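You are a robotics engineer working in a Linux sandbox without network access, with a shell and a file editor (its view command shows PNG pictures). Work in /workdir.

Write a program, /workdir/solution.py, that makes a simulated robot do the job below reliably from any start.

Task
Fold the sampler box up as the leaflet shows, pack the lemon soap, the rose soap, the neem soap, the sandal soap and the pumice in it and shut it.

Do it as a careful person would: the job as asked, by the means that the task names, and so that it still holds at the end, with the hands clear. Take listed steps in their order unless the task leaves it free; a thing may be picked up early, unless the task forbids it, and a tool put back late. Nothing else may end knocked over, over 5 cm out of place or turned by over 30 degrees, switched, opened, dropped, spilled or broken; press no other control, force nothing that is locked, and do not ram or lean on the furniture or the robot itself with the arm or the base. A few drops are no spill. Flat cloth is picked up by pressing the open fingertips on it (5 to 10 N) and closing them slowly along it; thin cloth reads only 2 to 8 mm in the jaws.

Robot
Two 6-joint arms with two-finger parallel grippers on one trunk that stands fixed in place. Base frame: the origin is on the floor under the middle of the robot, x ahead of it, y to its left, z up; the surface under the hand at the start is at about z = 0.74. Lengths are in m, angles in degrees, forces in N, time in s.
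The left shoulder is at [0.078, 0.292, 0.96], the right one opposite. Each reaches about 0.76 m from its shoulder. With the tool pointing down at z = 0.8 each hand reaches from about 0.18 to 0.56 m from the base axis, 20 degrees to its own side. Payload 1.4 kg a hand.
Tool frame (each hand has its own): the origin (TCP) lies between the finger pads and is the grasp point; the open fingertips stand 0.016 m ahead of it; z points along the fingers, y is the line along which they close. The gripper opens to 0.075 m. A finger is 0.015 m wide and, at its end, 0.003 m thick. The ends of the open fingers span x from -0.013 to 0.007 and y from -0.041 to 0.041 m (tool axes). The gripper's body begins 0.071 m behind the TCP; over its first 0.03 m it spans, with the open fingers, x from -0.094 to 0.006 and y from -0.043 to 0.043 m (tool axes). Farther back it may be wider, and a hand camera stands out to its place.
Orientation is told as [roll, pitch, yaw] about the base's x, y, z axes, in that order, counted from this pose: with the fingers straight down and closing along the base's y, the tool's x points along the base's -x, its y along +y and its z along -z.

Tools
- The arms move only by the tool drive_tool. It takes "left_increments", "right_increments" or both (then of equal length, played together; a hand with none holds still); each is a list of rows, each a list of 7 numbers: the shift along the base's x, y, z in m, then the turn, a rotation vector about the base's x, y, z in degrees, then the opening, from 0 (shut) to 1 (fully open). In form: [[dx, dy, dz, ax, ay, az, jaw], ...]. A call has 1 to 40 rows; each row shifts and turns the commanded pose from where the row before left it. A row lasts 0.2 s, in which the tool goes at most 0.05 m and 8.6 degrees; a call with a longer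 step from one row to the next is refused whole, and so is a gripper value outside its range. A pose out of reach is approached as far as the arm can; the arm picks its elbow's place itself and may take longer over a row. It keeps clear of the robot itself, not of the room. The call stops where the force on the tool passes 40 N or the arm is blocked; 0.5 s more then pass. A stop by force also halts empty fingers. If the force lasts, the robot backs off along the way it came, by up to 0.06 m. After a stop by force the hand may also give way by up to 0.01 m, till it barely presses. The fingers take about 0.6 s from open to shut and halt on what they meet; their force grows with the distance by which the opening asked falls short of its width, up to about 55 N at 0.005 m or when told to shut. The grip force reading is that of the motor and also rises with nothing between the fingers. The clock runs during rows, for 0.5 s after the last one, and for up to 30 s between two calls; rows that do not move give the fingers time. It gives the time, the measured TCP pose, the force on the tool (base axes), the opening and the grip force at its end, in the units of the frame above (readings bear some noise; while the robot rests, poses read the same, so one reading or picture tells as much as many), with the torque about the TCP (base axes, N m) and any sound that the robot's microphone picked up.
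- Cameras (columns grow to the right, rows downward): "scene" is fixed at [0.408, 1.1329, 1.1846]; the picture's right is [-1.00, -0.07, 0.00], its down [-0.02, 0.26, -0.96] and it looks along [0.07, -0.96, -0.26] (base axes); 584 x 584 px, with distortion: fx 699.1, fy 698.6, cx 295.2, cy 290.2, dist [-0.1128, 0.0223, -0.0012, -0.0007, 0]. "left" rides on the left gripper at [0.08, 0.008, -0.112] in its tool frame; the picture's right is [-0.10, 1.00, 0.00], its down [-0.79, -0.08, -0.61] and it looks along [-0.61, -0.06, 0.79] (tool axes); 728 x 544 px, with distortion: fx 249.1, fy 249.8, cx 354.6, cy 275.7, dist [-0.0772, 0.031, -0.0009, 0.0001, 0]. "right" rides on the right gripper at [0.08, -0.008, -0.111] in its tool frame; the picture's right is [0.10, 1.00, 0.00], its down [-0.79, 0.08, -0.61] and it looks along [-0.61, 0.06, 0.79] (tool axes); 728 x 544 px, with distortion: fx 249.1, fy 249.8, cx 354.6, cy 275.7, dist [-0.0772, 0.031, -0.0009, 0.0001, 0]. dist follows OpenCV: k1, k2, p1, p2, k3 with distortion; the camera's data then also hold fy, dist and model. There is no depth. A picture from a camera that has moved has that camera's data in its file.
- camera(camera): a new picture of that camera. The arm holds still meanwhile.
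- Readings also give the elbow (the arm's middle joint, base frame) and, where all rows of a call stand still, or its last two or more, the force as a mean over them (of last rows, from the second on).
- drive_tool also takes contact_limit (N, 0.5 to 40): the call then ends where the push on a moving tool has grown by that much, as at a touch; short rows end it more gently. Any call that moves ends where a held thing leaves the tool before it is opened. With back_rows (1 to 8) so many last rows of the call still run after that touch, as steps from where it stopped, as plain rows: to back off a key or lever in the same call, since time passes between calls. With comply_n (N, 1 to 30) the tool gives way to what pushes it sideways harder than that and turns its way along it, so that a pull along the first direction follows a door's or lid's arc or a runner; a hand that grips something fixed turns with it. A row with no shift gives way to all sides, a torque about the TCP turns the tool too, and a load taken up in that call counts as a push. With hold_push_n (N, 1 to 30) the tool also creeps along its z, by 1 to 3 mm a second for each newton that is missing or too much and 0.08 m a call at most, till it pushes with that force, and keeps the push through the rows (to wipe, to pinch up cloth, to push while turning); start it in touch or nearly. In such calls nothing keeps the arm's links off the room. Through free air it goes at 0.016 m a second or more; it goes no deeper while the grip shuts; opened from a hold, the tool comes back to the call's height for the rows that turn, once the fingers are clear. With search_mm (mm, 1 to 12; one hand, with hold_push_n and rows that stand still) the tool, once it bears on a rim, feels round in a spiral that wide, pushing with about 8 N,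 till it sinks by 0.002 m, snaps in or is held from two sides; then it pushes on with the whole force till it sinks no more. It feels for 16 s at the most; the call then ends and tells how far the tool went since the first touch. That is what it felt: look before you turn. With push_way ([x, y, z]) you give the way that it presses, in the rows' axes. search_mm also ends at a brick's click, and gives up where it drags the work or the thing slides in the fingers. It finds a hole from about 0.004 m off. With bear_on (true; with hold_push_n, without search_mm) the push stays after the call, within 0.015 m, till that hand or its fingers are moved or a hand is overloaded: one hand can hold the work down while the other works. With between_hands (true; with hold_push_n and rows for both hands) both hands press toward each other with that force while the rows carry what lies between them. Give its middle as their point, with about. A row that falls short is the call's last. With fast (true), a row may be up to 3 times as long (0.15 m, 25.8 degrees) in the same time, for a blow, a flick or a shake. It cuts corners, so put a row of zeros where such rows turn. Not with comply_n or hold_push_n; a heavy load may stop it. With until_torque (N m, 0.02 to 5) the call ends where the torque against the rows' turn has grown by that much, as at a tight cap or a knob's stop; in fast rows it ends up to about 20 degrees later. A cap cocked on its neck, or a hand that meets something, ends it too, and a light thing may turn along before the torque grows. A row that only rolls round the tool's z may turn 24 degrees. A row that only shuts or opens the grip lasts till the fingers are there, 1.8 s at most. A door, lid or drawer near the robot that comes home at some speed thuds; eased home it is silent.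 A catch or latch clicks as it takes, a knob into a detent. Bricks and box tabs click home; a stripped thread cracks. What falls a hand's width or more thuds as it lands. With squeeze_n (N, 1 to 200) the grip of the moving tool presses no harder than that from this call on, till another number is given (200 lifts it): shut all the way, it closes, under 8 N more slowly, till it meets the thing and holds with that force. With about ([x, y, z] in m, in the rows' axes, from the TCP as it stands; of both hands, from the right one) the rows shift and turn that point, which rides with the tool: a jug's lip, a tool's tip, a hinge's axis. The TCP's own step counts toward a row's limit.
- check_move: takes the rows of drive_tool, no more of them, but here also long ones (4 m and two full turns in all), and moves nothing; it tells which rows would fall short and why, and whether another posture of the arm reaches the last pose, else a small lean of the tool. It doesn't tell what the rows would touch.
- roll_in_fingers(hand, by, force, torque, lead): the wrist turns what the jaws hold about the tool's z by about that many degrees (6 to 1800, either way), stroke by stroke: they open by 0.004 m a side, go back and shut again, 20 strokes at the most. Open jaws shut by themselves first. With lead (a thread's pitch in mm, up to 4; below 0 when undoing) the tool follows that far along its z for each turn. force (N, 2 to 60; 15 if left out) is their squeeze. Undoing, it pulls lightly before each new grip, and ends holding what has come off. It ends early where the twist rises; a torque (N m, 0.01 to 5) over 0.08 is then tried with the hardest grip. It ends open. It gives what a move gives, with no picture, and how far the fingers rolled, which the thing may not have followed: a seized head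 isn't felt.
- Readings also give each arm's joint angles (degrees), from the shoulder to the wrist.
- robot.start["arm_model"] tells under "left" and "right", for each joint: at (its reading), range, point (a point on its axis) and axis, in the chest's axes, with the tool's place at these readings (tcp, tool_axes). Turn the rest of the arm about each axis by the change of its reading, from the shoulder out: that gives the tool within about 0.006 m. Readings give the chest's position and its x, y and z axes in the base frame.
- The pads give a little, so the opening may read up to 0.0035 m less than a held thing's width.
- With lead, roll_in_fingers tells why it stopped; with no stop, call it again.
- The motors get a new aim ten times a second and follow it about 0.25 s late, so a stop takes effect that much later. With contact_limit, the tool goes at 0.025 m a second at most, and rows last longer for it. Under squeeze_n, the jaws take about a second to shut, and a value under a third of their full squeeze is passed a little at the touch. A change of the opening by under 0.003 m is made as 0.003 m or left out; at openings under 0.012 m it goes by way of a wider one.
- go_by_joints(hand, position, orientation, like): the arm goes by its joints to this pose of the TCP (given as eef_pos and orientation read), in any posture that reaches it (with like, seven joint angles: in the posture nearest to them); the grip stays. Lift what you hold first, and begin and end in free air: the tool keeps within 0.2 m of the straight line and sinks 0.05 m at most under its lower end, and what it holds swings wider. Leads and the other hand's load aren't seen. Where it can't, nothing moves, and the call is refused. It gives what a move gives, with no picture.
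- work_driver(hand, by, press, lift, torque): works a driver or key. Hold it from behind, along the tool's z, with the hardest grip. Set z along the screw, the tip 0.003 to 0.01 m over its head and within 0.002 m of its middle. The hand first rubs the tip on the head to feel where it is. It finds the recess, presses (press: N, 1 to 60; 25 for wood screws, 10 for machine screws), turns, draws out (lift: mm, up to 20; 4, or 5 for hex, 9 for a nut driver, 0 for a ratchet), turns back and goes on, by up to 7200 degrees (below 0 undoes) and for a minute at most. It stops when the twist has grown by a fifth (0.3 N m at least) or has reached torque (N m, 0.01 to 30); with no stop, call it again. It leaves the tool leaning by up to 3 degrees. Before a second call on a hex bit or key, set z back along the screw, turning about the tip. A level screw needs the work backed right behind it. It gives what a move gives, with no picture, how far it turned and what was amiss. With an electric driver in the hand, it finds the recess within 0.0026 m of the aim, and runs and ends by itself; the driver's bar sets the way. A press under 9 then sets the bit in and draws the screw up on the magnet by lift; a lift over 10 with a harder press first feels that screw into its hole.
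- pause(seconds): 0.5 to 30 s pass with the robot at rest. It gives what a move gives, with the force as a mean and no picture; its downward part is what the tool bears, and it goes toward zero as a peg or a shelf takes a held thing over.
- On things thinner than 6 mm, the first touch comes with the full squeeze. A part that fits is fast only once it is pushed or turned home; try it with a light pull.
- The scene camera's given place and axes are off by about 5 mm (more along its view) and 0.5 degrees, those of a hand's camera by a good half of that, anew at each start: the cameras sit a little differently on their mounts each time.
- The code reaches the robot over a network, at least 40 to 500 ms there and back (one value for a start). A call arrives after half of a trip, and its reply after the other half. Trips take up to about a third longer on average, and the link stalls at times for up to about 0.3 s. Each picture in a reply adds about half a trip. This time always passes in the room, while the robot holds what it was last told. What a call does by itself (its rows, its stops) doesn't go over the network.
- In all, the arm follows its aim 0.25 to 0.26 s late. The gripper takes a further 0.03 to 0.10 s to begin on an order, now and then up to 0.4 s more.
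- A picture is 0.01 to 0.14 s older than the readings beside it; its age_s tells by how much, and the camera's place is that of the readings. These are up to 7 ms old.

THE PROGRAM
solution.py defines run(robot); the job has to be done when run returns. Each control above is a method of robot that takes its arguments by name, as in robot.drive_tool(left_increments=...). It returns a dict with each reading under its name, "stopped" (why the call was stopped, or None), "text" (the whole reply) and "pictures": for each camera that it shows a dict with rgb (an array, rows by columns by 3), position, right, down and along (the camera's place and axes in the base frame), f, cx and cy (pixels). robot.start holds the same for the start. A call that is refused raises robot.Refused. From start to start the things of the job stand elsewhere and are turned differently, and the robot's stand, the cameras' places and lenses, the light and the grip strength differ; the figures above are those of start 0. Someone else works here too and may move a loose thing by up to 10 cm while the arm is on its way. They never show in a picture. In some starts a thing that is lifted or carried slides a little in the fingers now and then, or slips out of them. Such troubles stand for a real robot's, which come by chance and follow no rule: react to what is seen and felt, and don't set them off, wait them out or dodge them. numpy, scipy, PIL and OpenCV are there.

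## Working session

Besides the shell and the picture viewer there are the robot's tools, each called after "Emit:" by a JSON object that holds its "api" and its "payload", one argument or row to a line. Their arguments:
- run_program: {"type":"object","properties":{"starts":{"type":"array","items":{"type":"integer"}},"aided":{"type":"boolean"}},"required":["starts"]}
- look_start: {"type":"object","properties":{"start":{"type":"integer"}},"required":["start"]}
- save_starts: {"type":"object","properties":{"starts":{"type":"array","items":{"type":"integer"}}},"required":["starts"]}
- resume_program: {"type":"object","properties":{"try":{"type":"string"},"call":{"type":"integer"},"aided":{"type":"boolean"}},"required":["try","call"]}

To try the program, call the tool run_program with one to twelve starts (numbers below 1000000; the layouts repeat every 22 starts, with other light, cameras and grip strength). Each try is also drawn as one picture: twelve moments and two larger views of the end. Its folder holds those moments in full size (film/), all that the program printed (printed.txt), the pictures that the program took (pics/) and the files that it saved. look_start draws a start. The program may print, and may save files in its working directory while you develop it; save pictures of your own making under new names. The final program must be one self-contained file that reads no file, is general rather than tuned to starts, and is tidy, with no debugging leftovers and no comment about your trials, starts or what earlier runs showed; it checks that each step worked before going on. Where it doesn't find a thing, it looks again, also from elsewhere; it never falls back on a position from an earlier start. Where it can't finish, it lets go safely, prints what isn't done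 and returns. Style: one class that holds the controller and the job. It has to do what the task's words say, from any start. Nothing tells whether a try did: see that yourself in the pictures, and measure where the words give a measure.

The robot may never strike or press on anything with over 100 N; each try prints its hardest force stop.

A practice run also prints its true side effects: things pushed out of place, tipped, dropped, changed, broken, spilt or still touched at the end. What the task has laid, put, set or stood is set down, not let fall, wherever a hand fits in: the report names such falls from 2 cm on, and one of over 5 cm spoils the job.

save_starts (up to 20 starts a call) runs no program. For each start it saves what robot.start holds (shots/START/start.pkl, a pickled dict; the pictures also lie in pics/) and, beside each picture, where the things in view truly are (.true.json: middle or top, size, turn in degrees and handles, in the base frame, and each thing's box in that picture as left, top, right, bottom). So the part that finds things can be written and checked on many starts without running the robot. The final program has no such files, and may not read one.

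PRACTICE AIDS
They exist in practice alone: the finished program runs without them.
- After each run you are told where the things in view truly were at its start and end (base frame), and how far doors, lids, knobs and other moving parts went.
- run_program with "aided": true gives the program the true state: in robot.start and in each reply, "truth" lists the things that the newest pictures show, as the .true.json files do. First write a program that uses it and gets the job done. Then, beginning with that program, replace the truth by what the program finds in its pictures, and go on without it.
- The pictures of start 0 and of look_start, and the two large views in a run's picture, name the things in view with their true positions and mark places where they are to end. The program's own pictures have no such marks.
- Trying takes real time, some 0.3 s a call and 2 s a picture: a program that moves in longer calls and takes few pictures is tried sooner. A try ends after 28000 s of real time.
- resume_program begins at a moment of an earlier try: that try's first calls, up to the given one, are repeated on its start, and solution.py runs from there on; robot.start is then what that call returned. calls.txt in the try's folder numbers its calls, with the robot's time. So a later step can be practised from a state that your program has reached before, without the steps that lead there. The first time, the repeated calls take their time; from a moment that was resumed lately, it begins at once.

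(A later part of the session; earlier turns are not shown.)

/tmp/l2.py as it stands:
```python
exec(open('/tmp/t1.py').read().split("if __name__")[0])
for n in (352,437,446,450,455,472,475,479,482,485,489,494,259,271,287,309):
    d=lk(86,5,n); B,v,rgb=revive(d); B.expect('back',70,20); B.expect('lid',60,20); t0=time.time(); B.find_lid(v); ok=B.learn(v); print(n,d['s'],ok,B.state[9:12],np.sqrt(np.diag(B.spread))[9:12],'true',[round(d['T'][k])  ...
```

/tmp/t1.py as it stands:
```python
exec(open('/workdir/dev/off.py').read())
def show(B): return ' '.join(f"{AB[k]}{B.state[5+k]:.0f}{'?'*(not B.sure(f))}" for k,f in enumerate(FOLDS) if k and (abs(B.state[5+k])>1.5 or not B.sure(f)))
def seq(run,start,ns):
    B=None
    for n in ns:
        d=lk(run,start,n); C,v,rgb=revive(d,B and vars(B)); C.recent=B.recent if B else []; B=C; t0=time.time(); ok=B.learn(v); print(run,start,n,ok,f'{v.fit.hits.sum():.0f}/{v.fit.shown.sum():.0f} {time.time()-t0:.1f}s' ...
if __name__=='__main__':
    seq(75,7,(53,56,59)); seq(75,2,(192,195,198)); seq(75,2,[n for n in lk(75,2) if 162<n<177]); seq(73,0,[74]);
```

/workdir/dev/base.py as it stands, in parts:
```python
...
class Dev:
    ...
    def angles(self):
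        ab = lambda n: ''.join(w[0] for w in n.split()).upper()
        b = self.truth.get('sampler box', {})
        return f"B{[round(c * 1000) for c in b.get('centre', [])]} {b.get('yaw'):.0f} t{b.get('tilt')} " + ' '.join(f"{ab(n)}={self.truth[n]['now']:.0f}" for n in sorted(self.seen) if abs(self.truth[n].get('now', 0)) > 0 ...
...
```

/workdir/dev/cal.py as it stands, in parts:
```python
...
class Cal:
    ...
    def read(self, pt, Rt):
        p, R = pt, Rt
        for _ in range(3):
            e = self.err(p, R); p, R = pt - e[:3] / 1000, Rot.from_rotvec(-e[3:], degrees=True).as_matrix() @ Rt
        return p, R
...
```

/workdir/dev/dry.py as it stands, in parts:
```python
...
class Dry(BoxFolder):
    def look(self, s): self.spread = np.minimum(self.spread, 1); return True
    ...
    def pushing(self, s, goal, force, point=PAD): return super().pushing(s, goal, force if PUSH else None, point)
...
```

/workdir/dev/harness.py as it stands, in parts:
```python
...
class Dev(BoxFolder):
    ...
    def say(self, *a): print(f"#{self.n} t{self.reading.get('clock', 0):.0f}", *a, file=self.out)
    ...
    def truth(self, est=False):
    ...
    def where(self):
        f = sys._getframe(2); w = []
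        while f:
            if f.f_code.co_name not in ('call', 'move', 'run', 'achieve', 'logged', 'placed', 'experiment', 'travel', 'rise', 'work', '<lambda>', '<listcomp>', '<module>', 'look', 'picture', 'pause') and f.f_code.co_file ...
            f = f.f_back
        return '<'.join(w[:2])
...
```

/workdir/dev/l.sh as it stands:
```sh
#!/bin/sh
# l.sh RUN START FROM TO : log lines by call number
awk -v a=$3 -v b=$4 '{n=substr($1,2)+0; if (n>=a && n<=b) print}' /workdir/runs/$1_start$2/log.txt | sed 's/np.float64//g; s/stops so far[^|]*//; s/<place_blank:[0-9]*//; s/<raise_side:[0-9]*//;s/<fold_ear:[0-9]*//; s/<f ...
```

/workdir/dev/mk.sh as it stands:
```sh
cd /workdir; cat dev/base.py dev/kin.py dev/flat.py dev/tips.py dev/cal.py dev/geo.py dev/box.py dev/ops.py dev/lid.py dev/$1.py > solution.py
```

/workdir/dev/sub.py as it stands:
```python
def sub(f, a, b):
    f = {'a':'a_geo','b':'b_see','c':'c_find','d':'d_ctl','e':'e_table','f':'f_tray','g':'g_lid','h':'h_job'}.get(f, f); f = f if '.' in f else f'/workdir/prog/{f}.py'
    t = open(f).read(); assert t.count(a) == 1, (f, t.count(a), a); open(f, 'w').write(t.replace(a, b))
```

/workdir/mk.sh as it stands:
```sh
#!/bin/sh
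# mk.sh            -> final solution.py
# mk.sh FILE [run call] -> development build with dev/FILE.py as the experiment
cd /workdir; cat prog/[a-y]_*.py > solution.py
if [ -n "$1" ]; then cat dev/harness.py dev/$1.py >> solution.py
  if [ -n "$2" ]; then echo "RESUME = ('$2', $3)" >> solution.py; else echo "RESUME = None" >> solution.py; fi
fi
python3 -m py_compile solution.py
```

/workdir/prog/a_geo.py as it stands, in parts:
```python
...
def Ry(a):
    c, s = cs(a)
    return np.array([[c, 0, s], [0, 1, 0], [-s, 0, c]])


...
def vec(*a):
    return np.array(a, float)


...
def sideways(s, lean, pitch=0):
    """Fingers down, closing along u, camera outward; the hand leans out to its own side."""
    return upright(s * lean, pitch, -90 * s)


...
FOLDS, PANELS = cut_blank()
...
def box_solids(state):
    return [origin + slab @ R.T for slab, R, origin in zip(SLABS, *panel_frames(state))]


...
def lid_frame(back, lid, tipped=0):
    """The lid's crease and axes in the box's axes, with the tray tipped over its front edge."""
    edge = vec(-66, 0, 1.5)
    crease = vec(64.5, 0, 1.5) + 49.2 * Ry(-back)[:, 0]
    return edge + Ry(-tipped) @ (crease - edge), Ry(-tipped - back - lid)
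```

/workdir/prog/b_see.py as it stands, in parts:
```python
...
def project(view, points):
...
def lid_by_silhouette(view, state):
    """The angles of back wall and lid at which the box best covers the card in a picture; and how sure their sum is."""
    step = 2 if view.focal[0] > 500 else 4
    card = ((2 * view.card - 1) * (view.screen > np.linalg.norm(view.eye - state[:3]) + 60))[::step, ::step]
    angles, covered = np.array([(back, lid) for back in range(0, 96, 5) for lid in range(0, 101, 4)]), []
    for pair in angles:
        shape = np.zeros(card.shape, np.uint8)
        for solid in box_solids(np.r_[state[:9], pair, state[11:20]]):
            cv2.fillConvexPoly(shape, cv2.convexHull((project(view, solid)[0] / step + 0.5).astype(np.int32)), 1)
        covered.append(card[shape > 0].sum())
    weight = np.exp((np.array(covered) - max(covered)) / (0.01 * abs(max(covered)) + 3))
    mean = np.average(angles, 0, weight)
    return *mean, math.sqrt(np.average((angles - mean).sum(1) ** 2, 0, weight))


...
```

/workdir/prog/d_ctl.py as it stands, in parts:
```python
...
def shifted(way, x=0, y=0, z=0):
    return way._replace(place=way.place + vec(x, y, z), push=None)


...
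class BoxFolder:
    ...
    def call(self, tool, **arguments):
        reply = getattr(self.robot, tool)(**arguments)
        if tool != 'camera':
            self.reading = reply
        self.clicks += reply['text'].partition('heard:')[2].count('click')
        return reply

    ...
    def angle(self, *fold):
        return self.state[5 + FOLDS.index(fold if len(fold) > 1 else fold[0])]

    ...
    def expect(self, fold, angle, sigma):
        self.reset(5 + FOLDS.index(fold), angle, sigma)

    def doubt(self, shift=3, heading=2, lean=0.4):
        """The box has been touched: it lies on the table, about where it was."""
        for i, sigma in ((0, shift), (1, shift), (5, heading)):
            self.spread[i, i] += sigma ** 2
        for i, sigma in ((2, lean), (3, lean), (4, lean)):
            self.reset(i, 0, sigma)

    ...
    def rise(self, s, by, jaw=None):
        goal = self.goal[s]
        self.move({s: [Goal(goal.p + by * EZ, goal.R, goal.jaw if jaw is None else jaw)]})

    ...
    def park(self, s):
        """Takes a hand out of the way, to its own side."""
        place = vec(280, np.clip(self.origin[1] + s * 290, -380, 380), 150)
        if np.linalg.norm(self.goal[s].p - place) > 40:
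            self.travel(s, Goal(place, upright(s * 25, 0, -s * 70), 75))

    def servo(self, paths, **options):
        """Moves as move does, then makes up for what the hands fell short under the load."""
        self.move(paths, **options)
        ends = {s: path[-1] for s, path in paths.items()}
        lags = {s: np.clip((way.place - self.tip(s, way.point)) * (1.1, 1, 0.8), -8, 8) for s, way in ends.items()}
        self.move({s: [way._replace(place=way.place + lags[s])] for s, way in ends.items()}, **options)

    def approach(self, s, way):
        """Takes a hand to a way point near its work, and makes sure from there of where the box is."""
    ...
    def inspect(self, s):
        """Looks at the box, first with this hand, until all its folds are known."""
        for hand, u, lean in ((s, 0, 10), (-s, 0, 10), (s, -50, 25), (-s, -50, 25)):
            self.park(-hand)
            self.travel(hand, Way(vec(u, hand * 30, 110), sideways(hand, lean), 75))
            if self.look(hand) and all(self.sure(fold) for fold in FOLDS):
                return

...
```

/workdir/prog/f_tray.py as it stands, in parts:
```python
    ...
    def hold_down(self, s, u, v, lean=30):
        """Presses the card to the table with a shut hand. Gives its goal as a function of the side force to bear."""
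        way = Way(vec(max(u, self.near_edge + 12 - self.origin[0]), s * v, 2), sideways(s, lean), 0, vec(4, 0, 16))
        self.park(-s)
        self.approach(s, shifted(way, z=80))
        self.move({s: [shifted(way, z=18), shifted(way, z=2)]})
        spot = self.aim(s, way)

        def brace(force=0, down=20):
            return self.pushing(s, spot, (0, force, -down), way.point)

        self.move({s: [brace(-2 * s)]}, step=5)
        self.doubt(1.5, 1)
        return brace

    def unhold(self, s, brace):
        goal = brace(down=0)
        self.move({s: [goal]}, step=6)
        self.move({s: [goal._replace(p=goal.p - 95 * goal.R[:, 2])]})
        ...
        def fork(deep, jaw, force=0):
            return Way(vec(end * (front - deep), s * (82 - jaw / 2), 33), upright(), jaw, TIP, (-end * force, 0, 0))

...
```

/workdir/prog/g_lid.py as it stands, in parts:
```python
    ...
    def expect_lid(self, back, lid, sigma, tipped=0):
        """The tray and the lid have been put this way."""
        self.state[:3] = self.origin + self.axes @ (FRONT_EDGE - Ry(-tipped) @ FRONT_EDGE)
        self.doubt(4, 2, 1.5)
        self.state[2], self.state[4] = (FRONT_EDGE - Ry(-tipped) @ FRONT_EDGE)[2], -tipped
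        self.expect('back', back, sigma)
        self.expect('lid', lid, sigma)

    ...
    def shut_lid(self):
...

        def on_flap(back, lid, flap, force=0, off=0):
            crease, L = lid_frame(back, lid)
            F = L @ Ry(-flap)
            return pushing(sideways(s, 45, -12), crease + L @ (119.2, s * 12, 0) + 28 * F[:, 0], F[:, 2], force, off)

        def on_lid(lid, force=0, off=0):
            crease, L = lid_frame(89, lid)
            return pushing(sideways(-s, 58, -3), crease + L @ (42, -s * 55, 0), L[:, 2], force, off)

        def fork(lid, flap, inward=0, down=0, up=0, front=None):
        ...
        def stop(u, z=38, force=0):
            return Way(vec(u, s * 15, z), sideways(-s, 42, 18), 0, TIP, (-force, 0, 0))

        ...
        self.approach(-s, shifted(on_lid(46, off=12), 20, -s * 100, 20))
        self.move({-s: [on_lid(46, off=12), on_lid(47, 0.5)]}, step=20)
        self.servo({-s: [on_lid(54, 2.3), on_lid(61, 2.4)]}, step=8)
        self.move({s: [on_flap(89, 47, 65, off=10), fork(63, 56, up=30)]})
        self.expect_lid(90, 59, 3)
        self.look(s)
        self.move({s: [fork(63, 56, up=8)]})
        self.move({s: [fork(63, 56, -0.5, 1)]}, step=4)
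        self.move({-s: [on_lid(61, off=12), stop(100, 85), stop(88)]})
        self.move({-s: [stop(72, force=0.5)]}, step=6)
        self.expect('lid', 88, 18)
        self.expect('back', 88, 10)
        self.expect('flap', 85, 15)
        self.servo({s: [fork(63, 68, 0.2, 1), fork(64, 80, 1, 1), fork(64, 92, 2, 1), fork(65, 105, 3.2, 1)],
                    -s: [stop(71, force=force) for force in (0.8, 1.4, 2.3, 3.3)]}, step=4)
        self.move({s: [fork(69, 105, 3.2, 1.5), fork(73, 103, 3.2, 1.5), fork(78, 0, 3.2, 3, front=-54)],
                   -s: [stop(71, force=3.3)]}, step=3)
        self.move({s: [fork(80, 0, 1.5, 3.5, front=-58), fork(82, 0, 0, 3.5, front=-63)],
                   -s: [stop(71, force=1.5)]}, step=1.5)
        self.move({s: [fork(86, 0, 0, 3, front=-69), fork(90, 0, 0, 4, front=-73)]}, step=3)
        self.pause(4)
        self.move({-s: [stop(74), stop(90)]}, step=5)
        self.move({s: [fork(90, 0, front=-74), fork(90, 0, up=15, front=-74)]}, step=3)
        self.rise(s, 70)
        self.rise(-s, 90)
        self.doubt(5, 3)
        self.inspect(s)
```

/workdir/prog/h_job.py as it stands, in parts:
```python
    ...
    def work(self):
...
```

```bash
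cd /workdir && python3 - <<'E'
exec(open('dev/sub.py').read())
sub('b','''        for solid in box_solids(np.r_[state[:9], pair, state[11:20]]):
            cv2.fillConvexPoly(shape, cv2.convexHull((project(view, solid)[0] / step + 0.5).astype(np.int32)), 1)
        covered.append(card[shape > 0].sum())
''','''        solids = box_solids(np.r_[state[:9], pair, state[11:20]])
        for solid, mark in [(solid, 1) for solid in solids] + [(solids[FOLDS.index('lid')], 2)]:
            cv2.fillConvexPoly(shape, cv2.convexHull((project(view, solid)[0] / step + 0.5).astype(np.int32)), mark)
        covered.append(card[shape > 0].sum() + np.minimum(card[shape > 1], 0).sum())
''')
sub('g','''        def on_flap(back, lid, flap, force=0, off=0):
            crease, L = lid_frame(back, lid)
            F = L @ Ry(-flap)
            return pushing(sideways(s, 45, -12), crease + L @ (119.2, s * 12, 0) + 28 * F[:, 0], F[:, 2], force, off)

        def on_lid(lid, force=0, off=0):
            crease, L = lid_frame(89, lid)
            return pushing(sideways(-s, 58, -3), crease + L @ (42, -s * 55, 0), L[:, 2], force, off)
''','''        def on_flap(back, lid, flap, force=0, off=0):
            crease, L = lid_frame(back, lid)
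            F, r = L @ Ry(-flap), np.interp(back + lid, (60, 110), (27, 17))
            return pushing(sideways(s, 45, -12), crease + L @ (119.2, s * 12, 0) + r * F[:, 0], F[:, 2], force, off)

        def on_lid(back, lid, force=0, off=0):
            crease, L = lid_frame(back, lid)
            return pushing(sideways(-s, 58, -3), crease + L @ (92, -s * 50, 0), L[:, 2], force, off)
''')
sub('g','''        self.park(-s)
        back, lid, flap = self.angle('back'), self.angle('lid'), self.angle('flap')
        self.approach(s, shifted(on_flap(back, lid, flap, off=12), 0, s * 100, 20))
        back, lid, flap = self.angle('back'), self.angle('lid'), self.angle('flap')
        self.move({s: [on_flap(back, lid, flap, off=10)]})
        self.move({s: [on_flap(back + (89 - back) * t, lid + (47 - lid) * t, flap + 9 * min(1, 3 * t),
                               1.1 * min(1, 3 * t)) for t in np.linspace(0, 1, 9)]}, step=12)
        self.expect_lid(90, 45, 3)
        self.approach(-s, shifted(on_lid(46, off=12), 20, -s * 100, 20))
        self.move({-s: [on_lid(46, off=12), on_lid(47, 0.5)]}, step=20)
        self.servo({-s: [on_lid(54, 2.3), on_lid(61, 2.4)]}, step=8)
        self.move({s: [on_flap(89, 47, 65, off=10), fork(63, 56, up=30)]})
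        self.expect_lid(90, 59, 3)
        self.look(s)
''','''        def angles():
            return vec(self.angle('back'), self.angle('lid'), self.angle('flap'))

        self.park(-s)
        self.approach(s, shifted(on_flap(*angles(), off=12), 0, s * 100, 20))
        end = np.maximum(angles() + (0, 0, 8), (74, 42, 0))
        self.move({s: [on_flap(*angles(), off=10)]})
        self.move({s: [on_flap(*row, min(1, 0.35 * i)) for i, row in enumerate(np.linspace(angles(), end, 9))]}, step=12)
        self.expect_lid(*end[:2], 10)
        self.expect('flap', end[2], 4)
        self.approach(-s, shifted(on_lid(*end[:2], off=12), 20, -s * 100, 0))
        back, lid, flap = angles()
        if back + lid < 100:
            raise RuntimeError('the lid has slipped from the finger')
        self.move({-s: [on_lid(back, lid, off=12), on_lid(back, lid, 0.3)]}, step=20)
        self.move({-s: [on_lid(back + 3, lid + 4, 1)], s: [on_flap(back, lid, flap, off=14)]}, step=5)
        self.servo({-s: [on_lid(*row, 1.2) for row in np.linspace((back + 3, lid + 4), (89, 61), 4)]}, step=8)
        self.expect_lid(88, 60, 10)
        self.expect('flap', end[2] - 8, 4)
        self.approach(s, fork(63, 56, up=35))
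        if angles()[:2].sum() < 135:
            raise RuntimeError('the lid has slipped from the finger')
''')
sub('g','on_lid(61, off=12), stop(100, 85)','on_lid(89, 61, off=12), stop(100, 85)')
sub('g','''        self.rise(-s, 90)
        self.doubt(5, 3)
        self.inspect(s)''','''        self.rise(-s, 90)
        self.doubt(5, 3)
        self.inspect(s)''')
E
cat > dev/x6.py <<'E'
def spy(D, names):
    real = D.move
    def move(paths, **k):
        real(paths, **k)
        if D.where().split(':')[0] in names or D.where().startswith('servo:5'):
            D.call('camera', camera='scene'); D.say('      truth', D.truth())
    D.move = move
def experiment(D):
    spy(D, ('shut_lid', 'press_lid')); D.work()
experiment.tries = 1
E
python3 /tmp/l2.py | head -12; sh mk.sh x6 086_start5 443; cat dev/dry.py | head -60
```

```text
352 0 True [37.1 21.9 57.9] [0.9 1.1 0.9] true [40, 18, 58] 180/195 1.2s
437 0 True [39.4 18.8 57.7] [0.8 1.  0.4] true [40, 18, 58] 192/201 1.1s
446 1 True [38.9 18.7 57.7] [0.8 0.8 0.3] true [40, 18, 58] 194/197 1.5s
450 -1 True [37.6 18.9 57.7] [0.7 0.7 0.3] true [40, 46, 69] 262/283 1.5s
455 1 True [38.6 18.5 58.1] [0.9 1.  0.9] true [40, 18, 69] 228/232 1.5s
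472 1 True [32.3 14.5 52.5] [1.1 1.4 1.2] true [33, 14, 51] 293/295 2.7s
475 -1 True [37.1  7.5 85. ] [ 1.3  1.9 15. ] true [33, 14, 51] 220/245 2.5s
479 1 True [31.6 15.2 52.9] [0.8 1.  1.4] true [33, 14, 51] 286/299 2.4s
482 -1 True [31.3 14.2 85. ] [ 1.   2.1 15. ] true [33, 14, 51] 228/272 2.6s
485 1 True [31.4 15.6 52.6] [0.7 0.8 1.6] true [33, 14, 51] 246/269 2.5s
489 -1 True [31.  17.  50.2] [0.8 0.9 1.5] true [34, 14, 51] 256/283 2.5s
494 1 True [32.1 16.3 53.2] [1.  1.1 1.4] true [34, 15, 51] 218/226 2.6s
"""offline rehearsal of the real program: reach and clearances. usage: dry.py x0 y0 [heading]"""
exec(open('/workdir/dev/off.py').read())
def reading(P, J):
    r = {'text': '', 'stopped': None}
    for s in SIDES:
        r[HAND[s] + '_eef_pos'] = (P[s][0] + TABLE) / 1000; r[HAND[s] + '_orientation'] = Rotation.from_matrix(P[s][1] @ DOWN).as_euler('xyz', degrees=True); r[HAND[s] + '_gripper_width'] = max(J[s], 3) / 1000
    return r
class DryRobot:
    def __init__(r):
        r.P = {s: (vec(300, s * 200, 220), DOWN) for s in SIDES}; r.J = {s: 75 for s in SIDES}; r.start = reading(r.P, r.J); r.stats = {}; r.t = 0; r.low = []
    def pause(r, seconds): r.t += seconds; return reading(r.P, r.J)
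    def drive_tool(r, left_increments=None, right_increments=None, **k):
        rows = {s: v for s, v in ((1, left_increments), (-1, right_increments)) if v}; f = sys._getframe(1); names = []
        while f: names.append((f.f_code.co_name, f.f_lineno, ','.join(str(f.f_locals[k]) for k in ('s', 'end') if k in f.f_locals and f.f_code.co_name in OPS))); f = f.f_back
        free = any(n == 'travel' for n, *_ in names); op = next((a for a in names if a[0] in OPS), ('?', 0, '')); S = r.stats.setdefault(op[0] + (f' {op[2]} {op[1] - OPS.get(op[0], 0)}' if FINE else ''), {})
        def worst(key, v, tag=''):
            if v < S.get(key, (1e9,))[0]: S[key] = (v, f"{op[1] - OPS.get(op[0], 0)}{'t' * free}{tag}")
        for i in range(len(next(iter(rows.values())))):
            r.t += 0.2
            for s in rows: w = np.array(rows[s][i]); r.P[s] = (r.P[s][0] + w[:3] * 1000, turn(w[3:6]) @ r.P[s][1]); r.J[s] = w[6] * 75
            A = {}
            for s in SIDES:
                q, m = inverse(s, *r.P[s]); A[s] = arm_solids(s, q, *r.P[s], r.J[s])
                if s in rows:
                    worst('reach', m, HAND[s][0] + 'J%d' % (1 + np.minimum(q - JOINT_LOW, JOINT_HIGH - q).argmin())); worst('beam', clearance(A[s], [BEAM], 60), HAND[s][0]); p = np.vstack(A[s][10:]); worst('low', p[:, 2].min(), HAND[s][0])
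                    p = np.vstack(A[s]); r.low += list(p[p[:, 2] < 45])
                    if free: worst('box', clearance(A[s], box_solids(r.B.state), 30), HAND[s][0])
            g = clearance(A[1], A[-1], 70); worst('arms', g, pair(A[1], A[-1]) if g < min(60, S.get('arms', (60,))[0]) else '')
        r.t += 0.6; return reading(r.P, r.J)
OPS = {n: getattr(BoxFolder, n).__code__.co_firstlineno for n in 'raise_side fold_ear crease_front lock_front take_lid fold_wing hand_over fold_flap shut_lid inspect'.split()}
_wl = within_limits
def within_limits(s, goal, point):
    g = _wl(s, goal, point); f = sys._getframe(1); names = []
    while f: names.append((f.f_code.co_name, f.f_lineno)); f = f.f_back
    op = next((a for a in names if a[0] in OPS), None)
    if op and not any(n in ('travel', 'unpinch', 'rise', 'unhold') for n, _ in names):
        t = -np.linalg.norm(turn_of(g.R @ goal.R.T)); S = LAST[0].stats.setdefault(op[0] + (f' {s} {op[1] - OPS[op[0]]}' if FINE else ''), {})
        if t < S.get('tilt', (0,))[0]: S['tilt'] = (t, f'{op[1] - OPS[op[0]]}{HAND[s][0]}')
    return g
LAST = [None]
class Dry(BoxFolder):
    def look(self, s): self.spread = np.minimum(self.spread, 1); return True
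    def folded(self, fold, least): return self.angle(fold) > least
    def pushing(self, s, goal, force, point=PAD): return super().pushing(s, goal, force if PUSH else None, point)
    def place_blank(self): pass
    def stage_x(self, stage, y): return self.state[0]
    def pinch(self, s, way): self.move({s: [way._replace(jaw=0)]})
    def move(self, paths, **k):
        self.last = {**getattr(self, 'last', {}), **{s: p[-1] for s, p in paths.items()}}; super().move(paths, **k)
    def tip(self, s, point=PAD): w = self.last[s]; return w.place + w.axes @ (point - w.point)
FINE = os.environ.get('FINE'); PUSH = os.environ.get('PUSH', '0') == '1'
PARTS = ['f'] * 10 + ['body', 'motor', 'boom', 'cam', 'J5', 'link', 'fore']
def pair(A, B): g, a, b = min((gap(x, y), a, b) for x, a in zip(A, PARTS) for y, b in zip(B, PARTS)); return f':{a}/{b}'
def rehearse(x, y, h=0, far=None, only=None):
    R = LAST[0] = DryRobot(); B = R.B = Dry(R); B.state[[0, 1, 5]] = x, y, h; B.reframe(); B.near_edge = float(os.environ.get('EDGE', 200)); B.work_y = y; B.far = far or (1 if y < 0 else -1)
    def go(f, *a):
        try: f(*a)
        except RuntimeError as e: R.stats.setdefault(f.__name__, {})['ERR'] = (0, str(e))
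    def put(**k):
        for n, v in k.items(): B.state[5 + AB.index(n)] = v
```

Emit:
{"api": "resume_program", "payload": {
  "try": "086_start5",
  "call": 443,
  "aided": true
}}

```text
start 5: the program ran to its end; ended at 1148 s after 48 calls; force stops 0; side effects: none; picture: runs/087_start5/film.png
truly, at the start (base frame, m): sampler box middle [0.314, -0.045, 0.741], turned -85.0 degrees; lemon soap middle [0.5, 0.256, 0.749], turned -23.0 degrees; sampler box inside top [0.315, -0.044, 0.743], turned -85.0 degrees; rose soap middle [0.33, -0.234, 0.749], turned -56.0 degrees; neem soap middle [0.275, 0.206, 0.749], turned -58.0 degrees; sandal soap middle [0.568, -0.26, 0.749], turned -25.0 degrees; pumice middle [0.38, 0.165, 0.749], turned -73.0 degrees; sampler box right back ear middle [0.411, -0.143, 0.741], turned to 0.0 degrees (shut 90.0, open 0.0); sampler box left side middle [0.305, 0.061, 0.741], turned to -0.0 degrees (shut 90.0, open 0.0); sampler box right side middle [0.322, -0.15, 0.741], turned to -0.0 degrees (shut 90.0, open 0.0); sampler box left back ear middle [0.393, 0.068, 0.741], turned to 0.0 degrees (shut 90.0, open 0.0); sampler box left front ear middle [0.215, 0.054, 0.741], turned to -0.0 degrees (shut 90.0, open 0.0); sampler box right lid wing middle [0.497, -0.125, 0.741], turned to 0.0 degrees (shut 90.0, open 0.0); sampler box back wall middle [0.403, -0.037, 0.741], turned to -0.0 degrees (shut 90.0, open 0.0); sampler box right front ear middle [0.232, -0.158, 0.741], turned to -0.0 degrees (shut 90.0, open 0.0); sampler box left lid wing middle [0.481, 0.065, 0.741], turned to 0.0 degrees (shut 90.0, open 0.0)
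truly, at the end (base frame, m): sampler box middle [0.363, -0.042, 0.741], turned -92.0 degrees; red tray middle [0.302, -0.48, 0.754], turned -90.0 degrees; bristle head middle [0.465, -0.425, 0.758], turned -90.0 degrees; sampler box right side middle [0.36, -0.123, 0.766], turned to 90.9 degrees (shut 90.0, open 0.0); sampler box left side middle [0.366, 0.039, 0.766], turned to 90.2 degrees (shut 90.0, open 0.0); sampler box left lid wing middle [0.37, 0.031, 0.772], turned to 101.0 degrees (shut 90.0, open 0.0); drain grid middle [0.535, -0.345, 0.748], turned -90.0 degrees; sampler box wall top middle [0.302, -0.04, 0.791], turned to 80.5 degrees (shut 90.0, open 0.0); drip dish middle [0.475, -0.53, 0.756], turned -90.0 degrees; sampler box lid flap middle [0.31, -0.04, 0.768], turned to 86.2 degrees (shut 90.0, open 0.0); sampler box inner wall middle [0.305, -0.04, 0.767], turned to 98.6 degrees (shut 90.0, open 0.0); sampler box front wall middle [0.298, -0.04, 0.766], turned to 89.5 degrees (shut 90.0, open 0.0); sampler box lid middle [0.37, -0.042, 0.789], turned to 93.5 degrees (shut 90.0, open 0.0); soap chamber middle [0.555, -0.44, 0.759], turned -90.0 degrees; sampler box back wall middle [0.429, -0.044, 0.766], turned to 87.5 degrees (shut 90.0, open 0.0)
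truly, parts that move: sampler box right back ear turns from 90 (shut) to 0 (open) degrees: 0 at the start, -57.8 to 152.9 on the way, 89.5 at the end; sampler box left side turns from 90 (shut) to 0 (open) degrees: -0 at the start, -0 to 153.6 on the way, 90.2 at the end; sampler box right side turns from 90 (shut) to 0 (open) degrees: -0 at the start, -0 to 154.7 on the way, 90.9 at the end; sampler box left back ear turns from 90 (shut) to 0 (open) degrees: 0 at the start, -54.8 to 157 on the way, 89.5 at the end; sampler box left front ear turns from 90 (shut) to 0 (open) degrees: -0 at the start, -54.8 to 151.3 on the way, 89.6 at the end; sampler box right lid wing turns from 90 (shut) to 0 (open) degrees: 0 at the start, -0.2 to 172 on the way, 103.1 at the end; sampler box back wall turns from 90 (shut) to 0 (open) degrees: -0 at the start, -0.8 to 90.5 on the way, 87.5 at the end; sampler box right front ear turns from 90 (shut) to 0 (open) degrees: -0 at the start, -58.6 to 151.8 on the way, 89.6 at the end
```

```bash
cd /workdir; cut -c1-190 runs/087_start5/log.txt | sed 's/ wl10[0-9]~\?//; s/ wr10[0-9]~\?//' | grep -v 'park' | head -70; cat runs/087_start5/printed.txt
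```

```text
#443 t1062 ===== shut the lid [367,-42,-1 e-4,+2,+0.8] B40~ L18 P58
#445 t1069 approach:2<shut_lid:33 l@169,114,187 w0.0 F-2,0,-1 [367,-42,-1] B40 L18 P58 
#446 t1069 approach:4<shut_lid:33 LOOK left ok 187/198 s1 0.1s [367,-42,-1 e-4,+2,+0.8] B40 L18 P58
#447 t1072 shut_lid:35 l@166,14,166 w0.0 F-2,2,-0 [367,-42,-1] B40 L18 P58 
#448 t1072       truth [367,-42,-1] B40 L18 P58
#449 t1077 shut_lid:36 l@9,13,160 w0.0 F2,0,2 [367,-42,-1] B85 L35 P58 
#450 t1077       truth [367,-42,-1] B85 L35 P58
#451 t1080 approach:2<shut_lid:39 r@70,-151,142 w0.0 F-1,0,0 [367,-42,-1] B85 L35 P58 
#452 t1080 approach:4<shut_lid:39 LOOK right ok 260/265 s23 0.8s [367,-42,-1 e-6,+3,+0.4] B85 L35 P58
#453 t1084 shut_lid:43 r@27,-51,137 w0.0 F2,-0,-0 [367,-42,-1] B86 L35 P58 
#454 t1084       truth [367,-42,-1] B86 L35 P58
#455 t1087 shut_lid:44 l@-8,14,173 w0.0 F1,-1,0 r@13,-50,130 w0.0 F2,0,1 [365,-42,-2] B90 L35 P58 
#456 t1087       truth [365,-42,-2] B90 L35 P58
#457 t1090 servo:2<shut_lid:45 r@-12,-49,104 w0.0 F1,0,2 [364,-42,-2] L58 P58 
#458 t1092 servo:5<shut_lid:45 r@-13,-50,103 w0.0 F2,-1,2 [364,-42,-3] L59 P58 
#459 t1092       truth [364,-42,-3] L59 P58
#460 t1094 approach:2<shut_lid:48 l@-33,24,130 w61.4 F0,-0,1 [364,-42,-3] L59 P58 
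#461 t1094 approach:4<shut_lid:48 LOOK left ok 210/213 s12 1.0s [364,-42,-3 e-4,+3,+0.9] B90 L59 P58
#462 t1097 shut_lid:51 l@-35,23,104 w61.4 F0,-0,1 [364,-42,-3] L59 P58 
#463 t1097       truth [364,-42,-3] L59 P58
#464 t1100 shut_lid:52 l@-35,23,96 w61.4 F0,-0,2 [364,-42,-3] L62 P58 
#465 t1100       truth [364,-42,-3] L62 P58
#466 t1103 shut_lid:53 r@86,16,40 w0.0 F0,0,0 [364,-42,-3] B90 L62 P58 
#467 t1103       truth [364,-42,-3] B90 L62 P58
#468 t1105 shut_lid:54 r@69,15,38 w0.0 F2,1,-1 [364,-42,-3] B90 L62 P58 
#469 t1105       truth [364,-42,-3] B90 L62 P58
#470 t1108 servo:2<shut_lid:58 l@-29,25,84 w45.1 F-2,0,1 r@68,16,38 w0.0 F2,-2,-0 [364,-42,-3] B86 L73 P90 
#471 t1110 servo:5<shut_lid:58 l@-27,23,84 w45.1 F-4,1,1 r@71,16,38 w0.0 F0,-1,-1 [366,-43,-2] B86 L72 P92 
#472 t1110       truth [366,-43,-2] B86 L72 P92
#473 t1114 shut_lid:60 l@-31,23,68 w45.1 F-3,-0,2 r@69,16,38 w0.0 F4,-0,-1 [366,-43,-2] B86 L80 P93 
#474 t1114       truth [366,-43,-2] B86 L80 P93
#475 t1118 shut_lid:62 l@-36,24,63 w51.1 F-0,0,2 r@69,15,39 w0.0 F-0,-0,-0 [364,-42,-2] B87 L84 P92 
#476 t1118       truth [364,-42,-2] B87 L84 P92
#477 t1120 shut_lid:64 l@-42,26,56 w58.8 F-2,-0,0 [363,-42,-2] B88 L93 P86 
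#478 t1120       truth [363,-42,-2] B88 L93 P86
#479 t1126 shut_lid:65 [363,-42,-2] B88 L93 P86 
#480 t1128 shut_lid:66 r@88,15,40 w0.0 F-2,-0,0 [363,-42,-2] B88 L93 P86 
#481 t1128       truth [363,-42,-2] B88 L93 P86
#482 t1131 shut_lid:67 l@-44,24,72 w62.2 F1,-1,-1 [363,-42,-2] B88 L94 P86 
#483 t1131       truth [363,-42,-2] B88 L94 P86
#484 t1134 shut_lid:68 l@-43,24,141 w62.2 F-1,1,-2 [363,-42,-2] B88 L94 P86 
#485 t1134       truth [363,-42,-2] B88 L94 P86
#486 t1136 shut_lid:69 r@87,14,128 w0.0 F-0,-0,-0 [363,-42,-2] B88 L94 P86 
#487 t1136       truth [363,-42,-2] B88 L94 P86
#489 t1143 inspect:4<shut_lid:71 l@-0,33,109 w75.1 F-2,2,-0 [363,-42,-2] B88 L94 P86 
#490 t1143 inspect:5<shut_lid:71 LOOK left ok 248/263 s19 1.5s [363,-42,-2 e-5,+1,+0.1] B88 L94(89) P86(54)
#491 t1148 END [363,-42,-2 e-5,+1,+0.1] B88~ L94~(89) P86(54)
```

View /workdir/runs/087_start5/film.png

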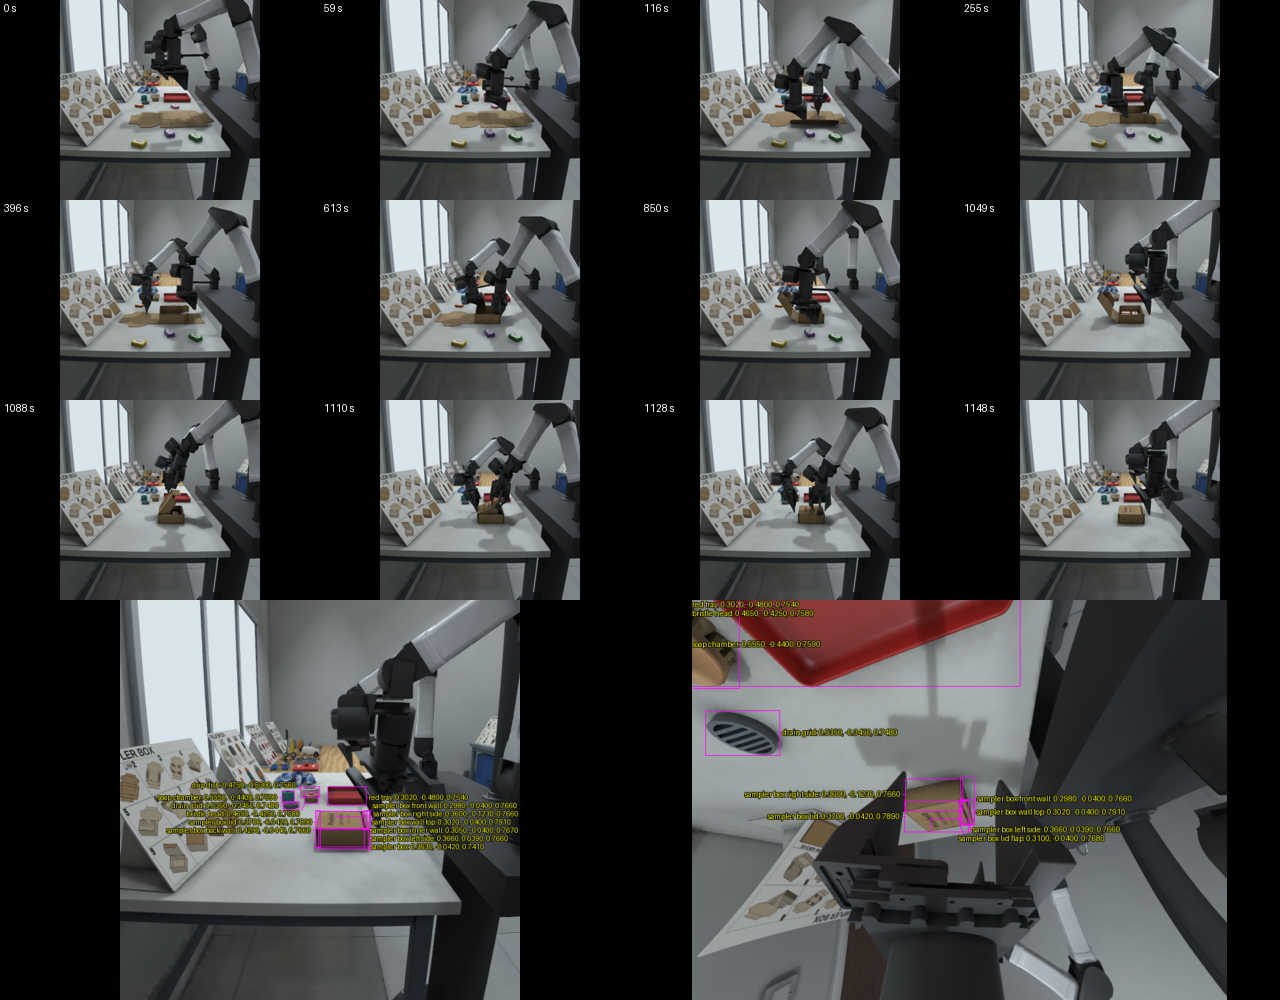

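```bash
cd /workdir
W=150 X='park\|inspect:4\|approach:2\|hold' dev/l.sh 086 13 199 224 | sed 's/ s[lr][0-9]*//g; s/ b[lr][0-9]*~\?//g'; W=165 X='park\|inspect:4\|approach:2\|hold' dev/l.sh 086 11 28 75
```

```text
#199 inspect:5<crease_front:10 LOOK right ok 282/299 s1 0.2s [399,53,0 e-4,-9,-0.8] F21 fl89 fr90
#199 ===== lock the front wall [399,53,0 e-4,-9,-0.8] F21 fl89 fr90
#203 approach:4<grip_side:4 LOOK left ok 202/233 s3 0.1s [399,53,0 e-4,-8,-0.7] F21 fl89 fr90
#204 grip_side:5<lock_front:24 l@14,81,24 w34.5 F-3,1,1 [399,53,0] F21 fl89 fr90 
#205 pinch:1<grip_side:6 l@15,81,24 w2.0 F-0,-0,1 [398,52,-1] F21 fl89 fr90 
#206 grip_side:10<lock_front:24 l@14,82,24 w2.0 F-3,0,-0 [400,53,-1] F21 fl89 fr90 
#207 lock_front:25 l@16,83,21 w2.0 F-1,-1,15 [401,53,-1] F21 fl89 fr90 
#209 approach:4<lock_front:33 LOOK right ok 174/196 s8 0.1s [401,54,-1 e-4,-9,-0.0] F21 fl89 fr90
#210 lock_front:36 r@-170,-32,15 w0.0 F-2,-0,3 [401,54,-1] F17 fl89 fr90 
#211 lock_front:37 r@-66,-33,95 w0.0 F-0,1,-0 [401,54,0] F84 T7 I6 fl89 fr90 
#212 lock_front:39 r@-46,-32,50 w47.8 F-1,-1,3 [402,53,0] F90 T66 I13 fl90 fr90 
#213 lock_front:40 r@-51,-32,32 w32.0 F-1,-1,4 [401,54,0] F88 T97 I36 fl90 fr90 
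#214 lock_front:44 r@-52,-29,17 w30.7 F-1,-1,4 [401,54,0] F89 T97 I52 fl90 fr90 
#215 lock_front:47 r@-56,-29,16 w22.5 F-0,0,3 [401,54,0] F89 T96 I63 fl90 fr90 
#216 lock_front:47 r@-56,-29,16 w18.0 F-1,-0,3 [401,54,0] F90 T80 I86 fl90 fr90 
#217 lock_front:47 r@-59,-30,16 w8.5 F-0,2,5 [402,54,0] F90 T69 I111 fl90 fr90 
#218 lock_front:48 r@-62,-30,13 w8.5 F1,0,19 [402,54,0] F90 T70 I110 fl90 fr90 
#219 lock_front:50 r@-62,-30,13 w8.5 F-1,-0,18 [402,54,0] F90 T70 I110 fl90 fr90 
#220 lock_front:50 r@-62,-30,13 w8.5 F-1,-1,19 [402,54,0] F90 T70 I110 fl90 fr90 
#221 lock_front:50 r@-61,-31,13 w8.5 F-1,-3,21 [402,54,0] F90 T70 I110 fl90 fr90 
#222 lock_front:50 r@-61,-31,12 w8.5 F-2,-3,24 [402,54,0] F90 T70 I110 fl90 fr90 
#223 lock_front:58 r@-58,-32,93 w29.5 F1,1,-1 [402,54,0] F52 T55 I64 fl89 fr89 
#224 unpinch:3<lock_front:59 l@27,88,72 w32.0 F-0,-1,-1 [402,54,0] F52 T55 I64 fl89 fr89 
#29 pick:4<shift_soap:9 l@73,-197,63 w75.0 F-0,-1,-1 [367,-115,-175] 
#30 pick:5<shift_soap:9 SPOT lemon soap box 36/36 m0.90 [282.  80.] -44 h18 true [282.  71.   9.] -44  [367,-115,-175 e+4,+9,+0.8]
#31 pick:11<shift_soap:9 l@72,-197,27 w49.7 F1,-1,0 [367,-115,-175] 
#32 pick:12<shift_soap:9 l@71,-195,4 w49.7 F0,0,1 [367,-115,-175] 
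#33 pick:13<shift_soap:9 l@71,-195,4 w33.6 F-1,1,-0 [367,-115,-175] 
#34 pick:17<shift_soap:9 l@72,-195,35 w33.6 F1,-1,-0 [367,-115,-175] 
#35 put:4<shift_soap:10 l@-4,-328,37 w33.6 F-0,-0,-0 [367,-115,-175] 
#36 put:6<shift_soap:10 l@-4,-328,14 w33.6 F-0,-0,0 [367,-115,-175] 
#37 put:7<shift_soap:10 l@-3,-328,4 w33.6 F1,-1,7 [367,-115,-175] 
#38 put:9<shift_soap:10 l@-4,-328,78 w75.0 F0,1,0 [367,-115,-175] 
#39 put:10<shift_soap:10 SPOT lemon soap box 118/118 m0.89 [346. 220.] -1 h18 true [346. 210.   9.] -1  [367,-115,-175 e+4,+9,+0.8]
#39 ===== make room [367,-115,-175 e+4,+9,+0.8]
#41 pick:4<shift_soap:9 r@99,188,64 w75.0 F0,-1,0 [367,-115,-175] 
#42 pick:5<shift_soap:9 SPOT rose soap box 167/174 m0.89 [ 298. -302.] 9 h18 true [ 293. -310.    9.] 9  [367,-115,-175 e+3,+9,+0.8]
#43 pick:11<shift_soap:9 r@95,189,26 w50.6 F-0,1,0 [367,-115,-175] 
#44 pick:12<shift_soap:9 r@94,188,5 w50.6 F-0,2,0 [367,-115,-175] 
#45 pick:13<shift_soap:9 r@94,188,4 w33.6 F-1,0,0 [367,-115,-175] 
#46 pick:17<shift_soap:9 r@94,188,35 w33.6 F0,-0,-2 [367,-115,-175] 
#47 put:4<shift_soap:10 r@105,242,35 w33.6 F-0,-1,-0 [367,-115,-175] 
#48 put:6<shift_soap:10 r@105,242,14 w33.6 F0,-1,1 [367,-115,-175] 
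#49 put:7<shift_soap:10 r@105,242,4 w33.6 F1,0,4 [367,-115,-175] 
#50 put:9<shift_soap:10 r@106,242,78 w75.0 F-0,-1,-0 [367,-115,-175] 
#51 put:10<shift_soap:10 SPOT rose soap box 144/165 m0.90 [ 291. -355.] 30 h18 true [ 286. -362.    9.] 29  [367,-115,-175 e+3,+9,+0.8]
#51 ===== make room [367,-115,-175 e+3,+9,+0.8]
#52 pick:4<shift_soap:9 r@136,186,56 w75.0 F-0,1,0 [367,-115,-175] 
#53 pick:5<shift_soap:9 SPOT sandal soap box 87/91 m0.91 [ 227. -299.] -12 h18 true [ 220. -306.    9.] -10  [367,-115,-175 e+3,+9,+0.8]
#54 pick:11<shift_soap:9 r@152,181,22 w50.6 F0,0,1 [367,-115,-175] 
#55 pick:12<shift_soap:9 r@163,180,11 w50.1 F-10,-0,27 [367,-115,-175] 
#56 pick:13<shift_soap:9 r@176,179,12 w19.6 F-2,-1,12 [367,-115,-175] 
#56 TROUBLE RuntimeError('the fingers missed the sandal soap')
#57 unpinch:3<let_go:10 r@146,187,56 w31.5 F-0,-1,0 [367,-115,-175] 
#59 inspect:5 LOOK right ok 212/216 s2 0.1s [367,-115,-175 e+3,+8,+0.6]
#59 ===== make room [367,-115,-175 e+3,+8,+0.6]
#60 pick:4<shift_soap:9 r@141,184,59 w75.0 F-0,0,0 [367,-115,-175] 
#61 pick:5<shift_soap:9 SPOT sandal soap box 94/96 m0.90 [ 196. -305.] 15 h18 true [ 189. -311.    9.] 16  [367,-115,-175 e+3,+6,+0.6]
#61 TROUBLE RuntimeError('the sandal soap has been moved')
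#62 unpinch:3<let_go:10 r@123,187,108 w75.0 F-0,-1,-0 [367,-115,-175] 
#64 inspect:5 LOOK right ok 225/232 s1 0.1s [367,-115,-175 e+4,+6,+0.5]
#64 ===== make room [367,-115,-175 e+4,+6,+0.5]
#66 pull_in:14<shift_soap:5 l@180,99,70 w75.0 F1,-1,0 [367,-115,-175] !left hand out of reach, approached as far as the arm can: row 20 (row 20: the arm would meet t
#66 TROUBLE RuntimeError('a hand could not reach its place')
#67 unpinch:3<let_go:10 l@181,97,70 w75.0 F-0,1,-1 [367,-115,-175] !left hand out of reach, approached as far as the arm can: row 3 (row 3: the arm would meet the ro
#70 inspect:5 LOOK right ok 229/234 s1 0.1s [367,-115,-175 e+4,+5,+0.4]
#70 ===== make room [367,-115,-175 e+4,+5,+0.4]
#72 pull_in:14<shift_soap:5 l@185,107,74 w75.0 F1,-3,0 [367,-115,-175] !left hand out of reach, approached as far as the arm can: row 16 (row 16: the arm would meet 
#72 TROUBLE RuntimeError('a hand could not reach its place')
#73 unpinch:3<let_go:10 l@189,80,121 w75.0 F-1,3,0 [367,-115,-175] 
```

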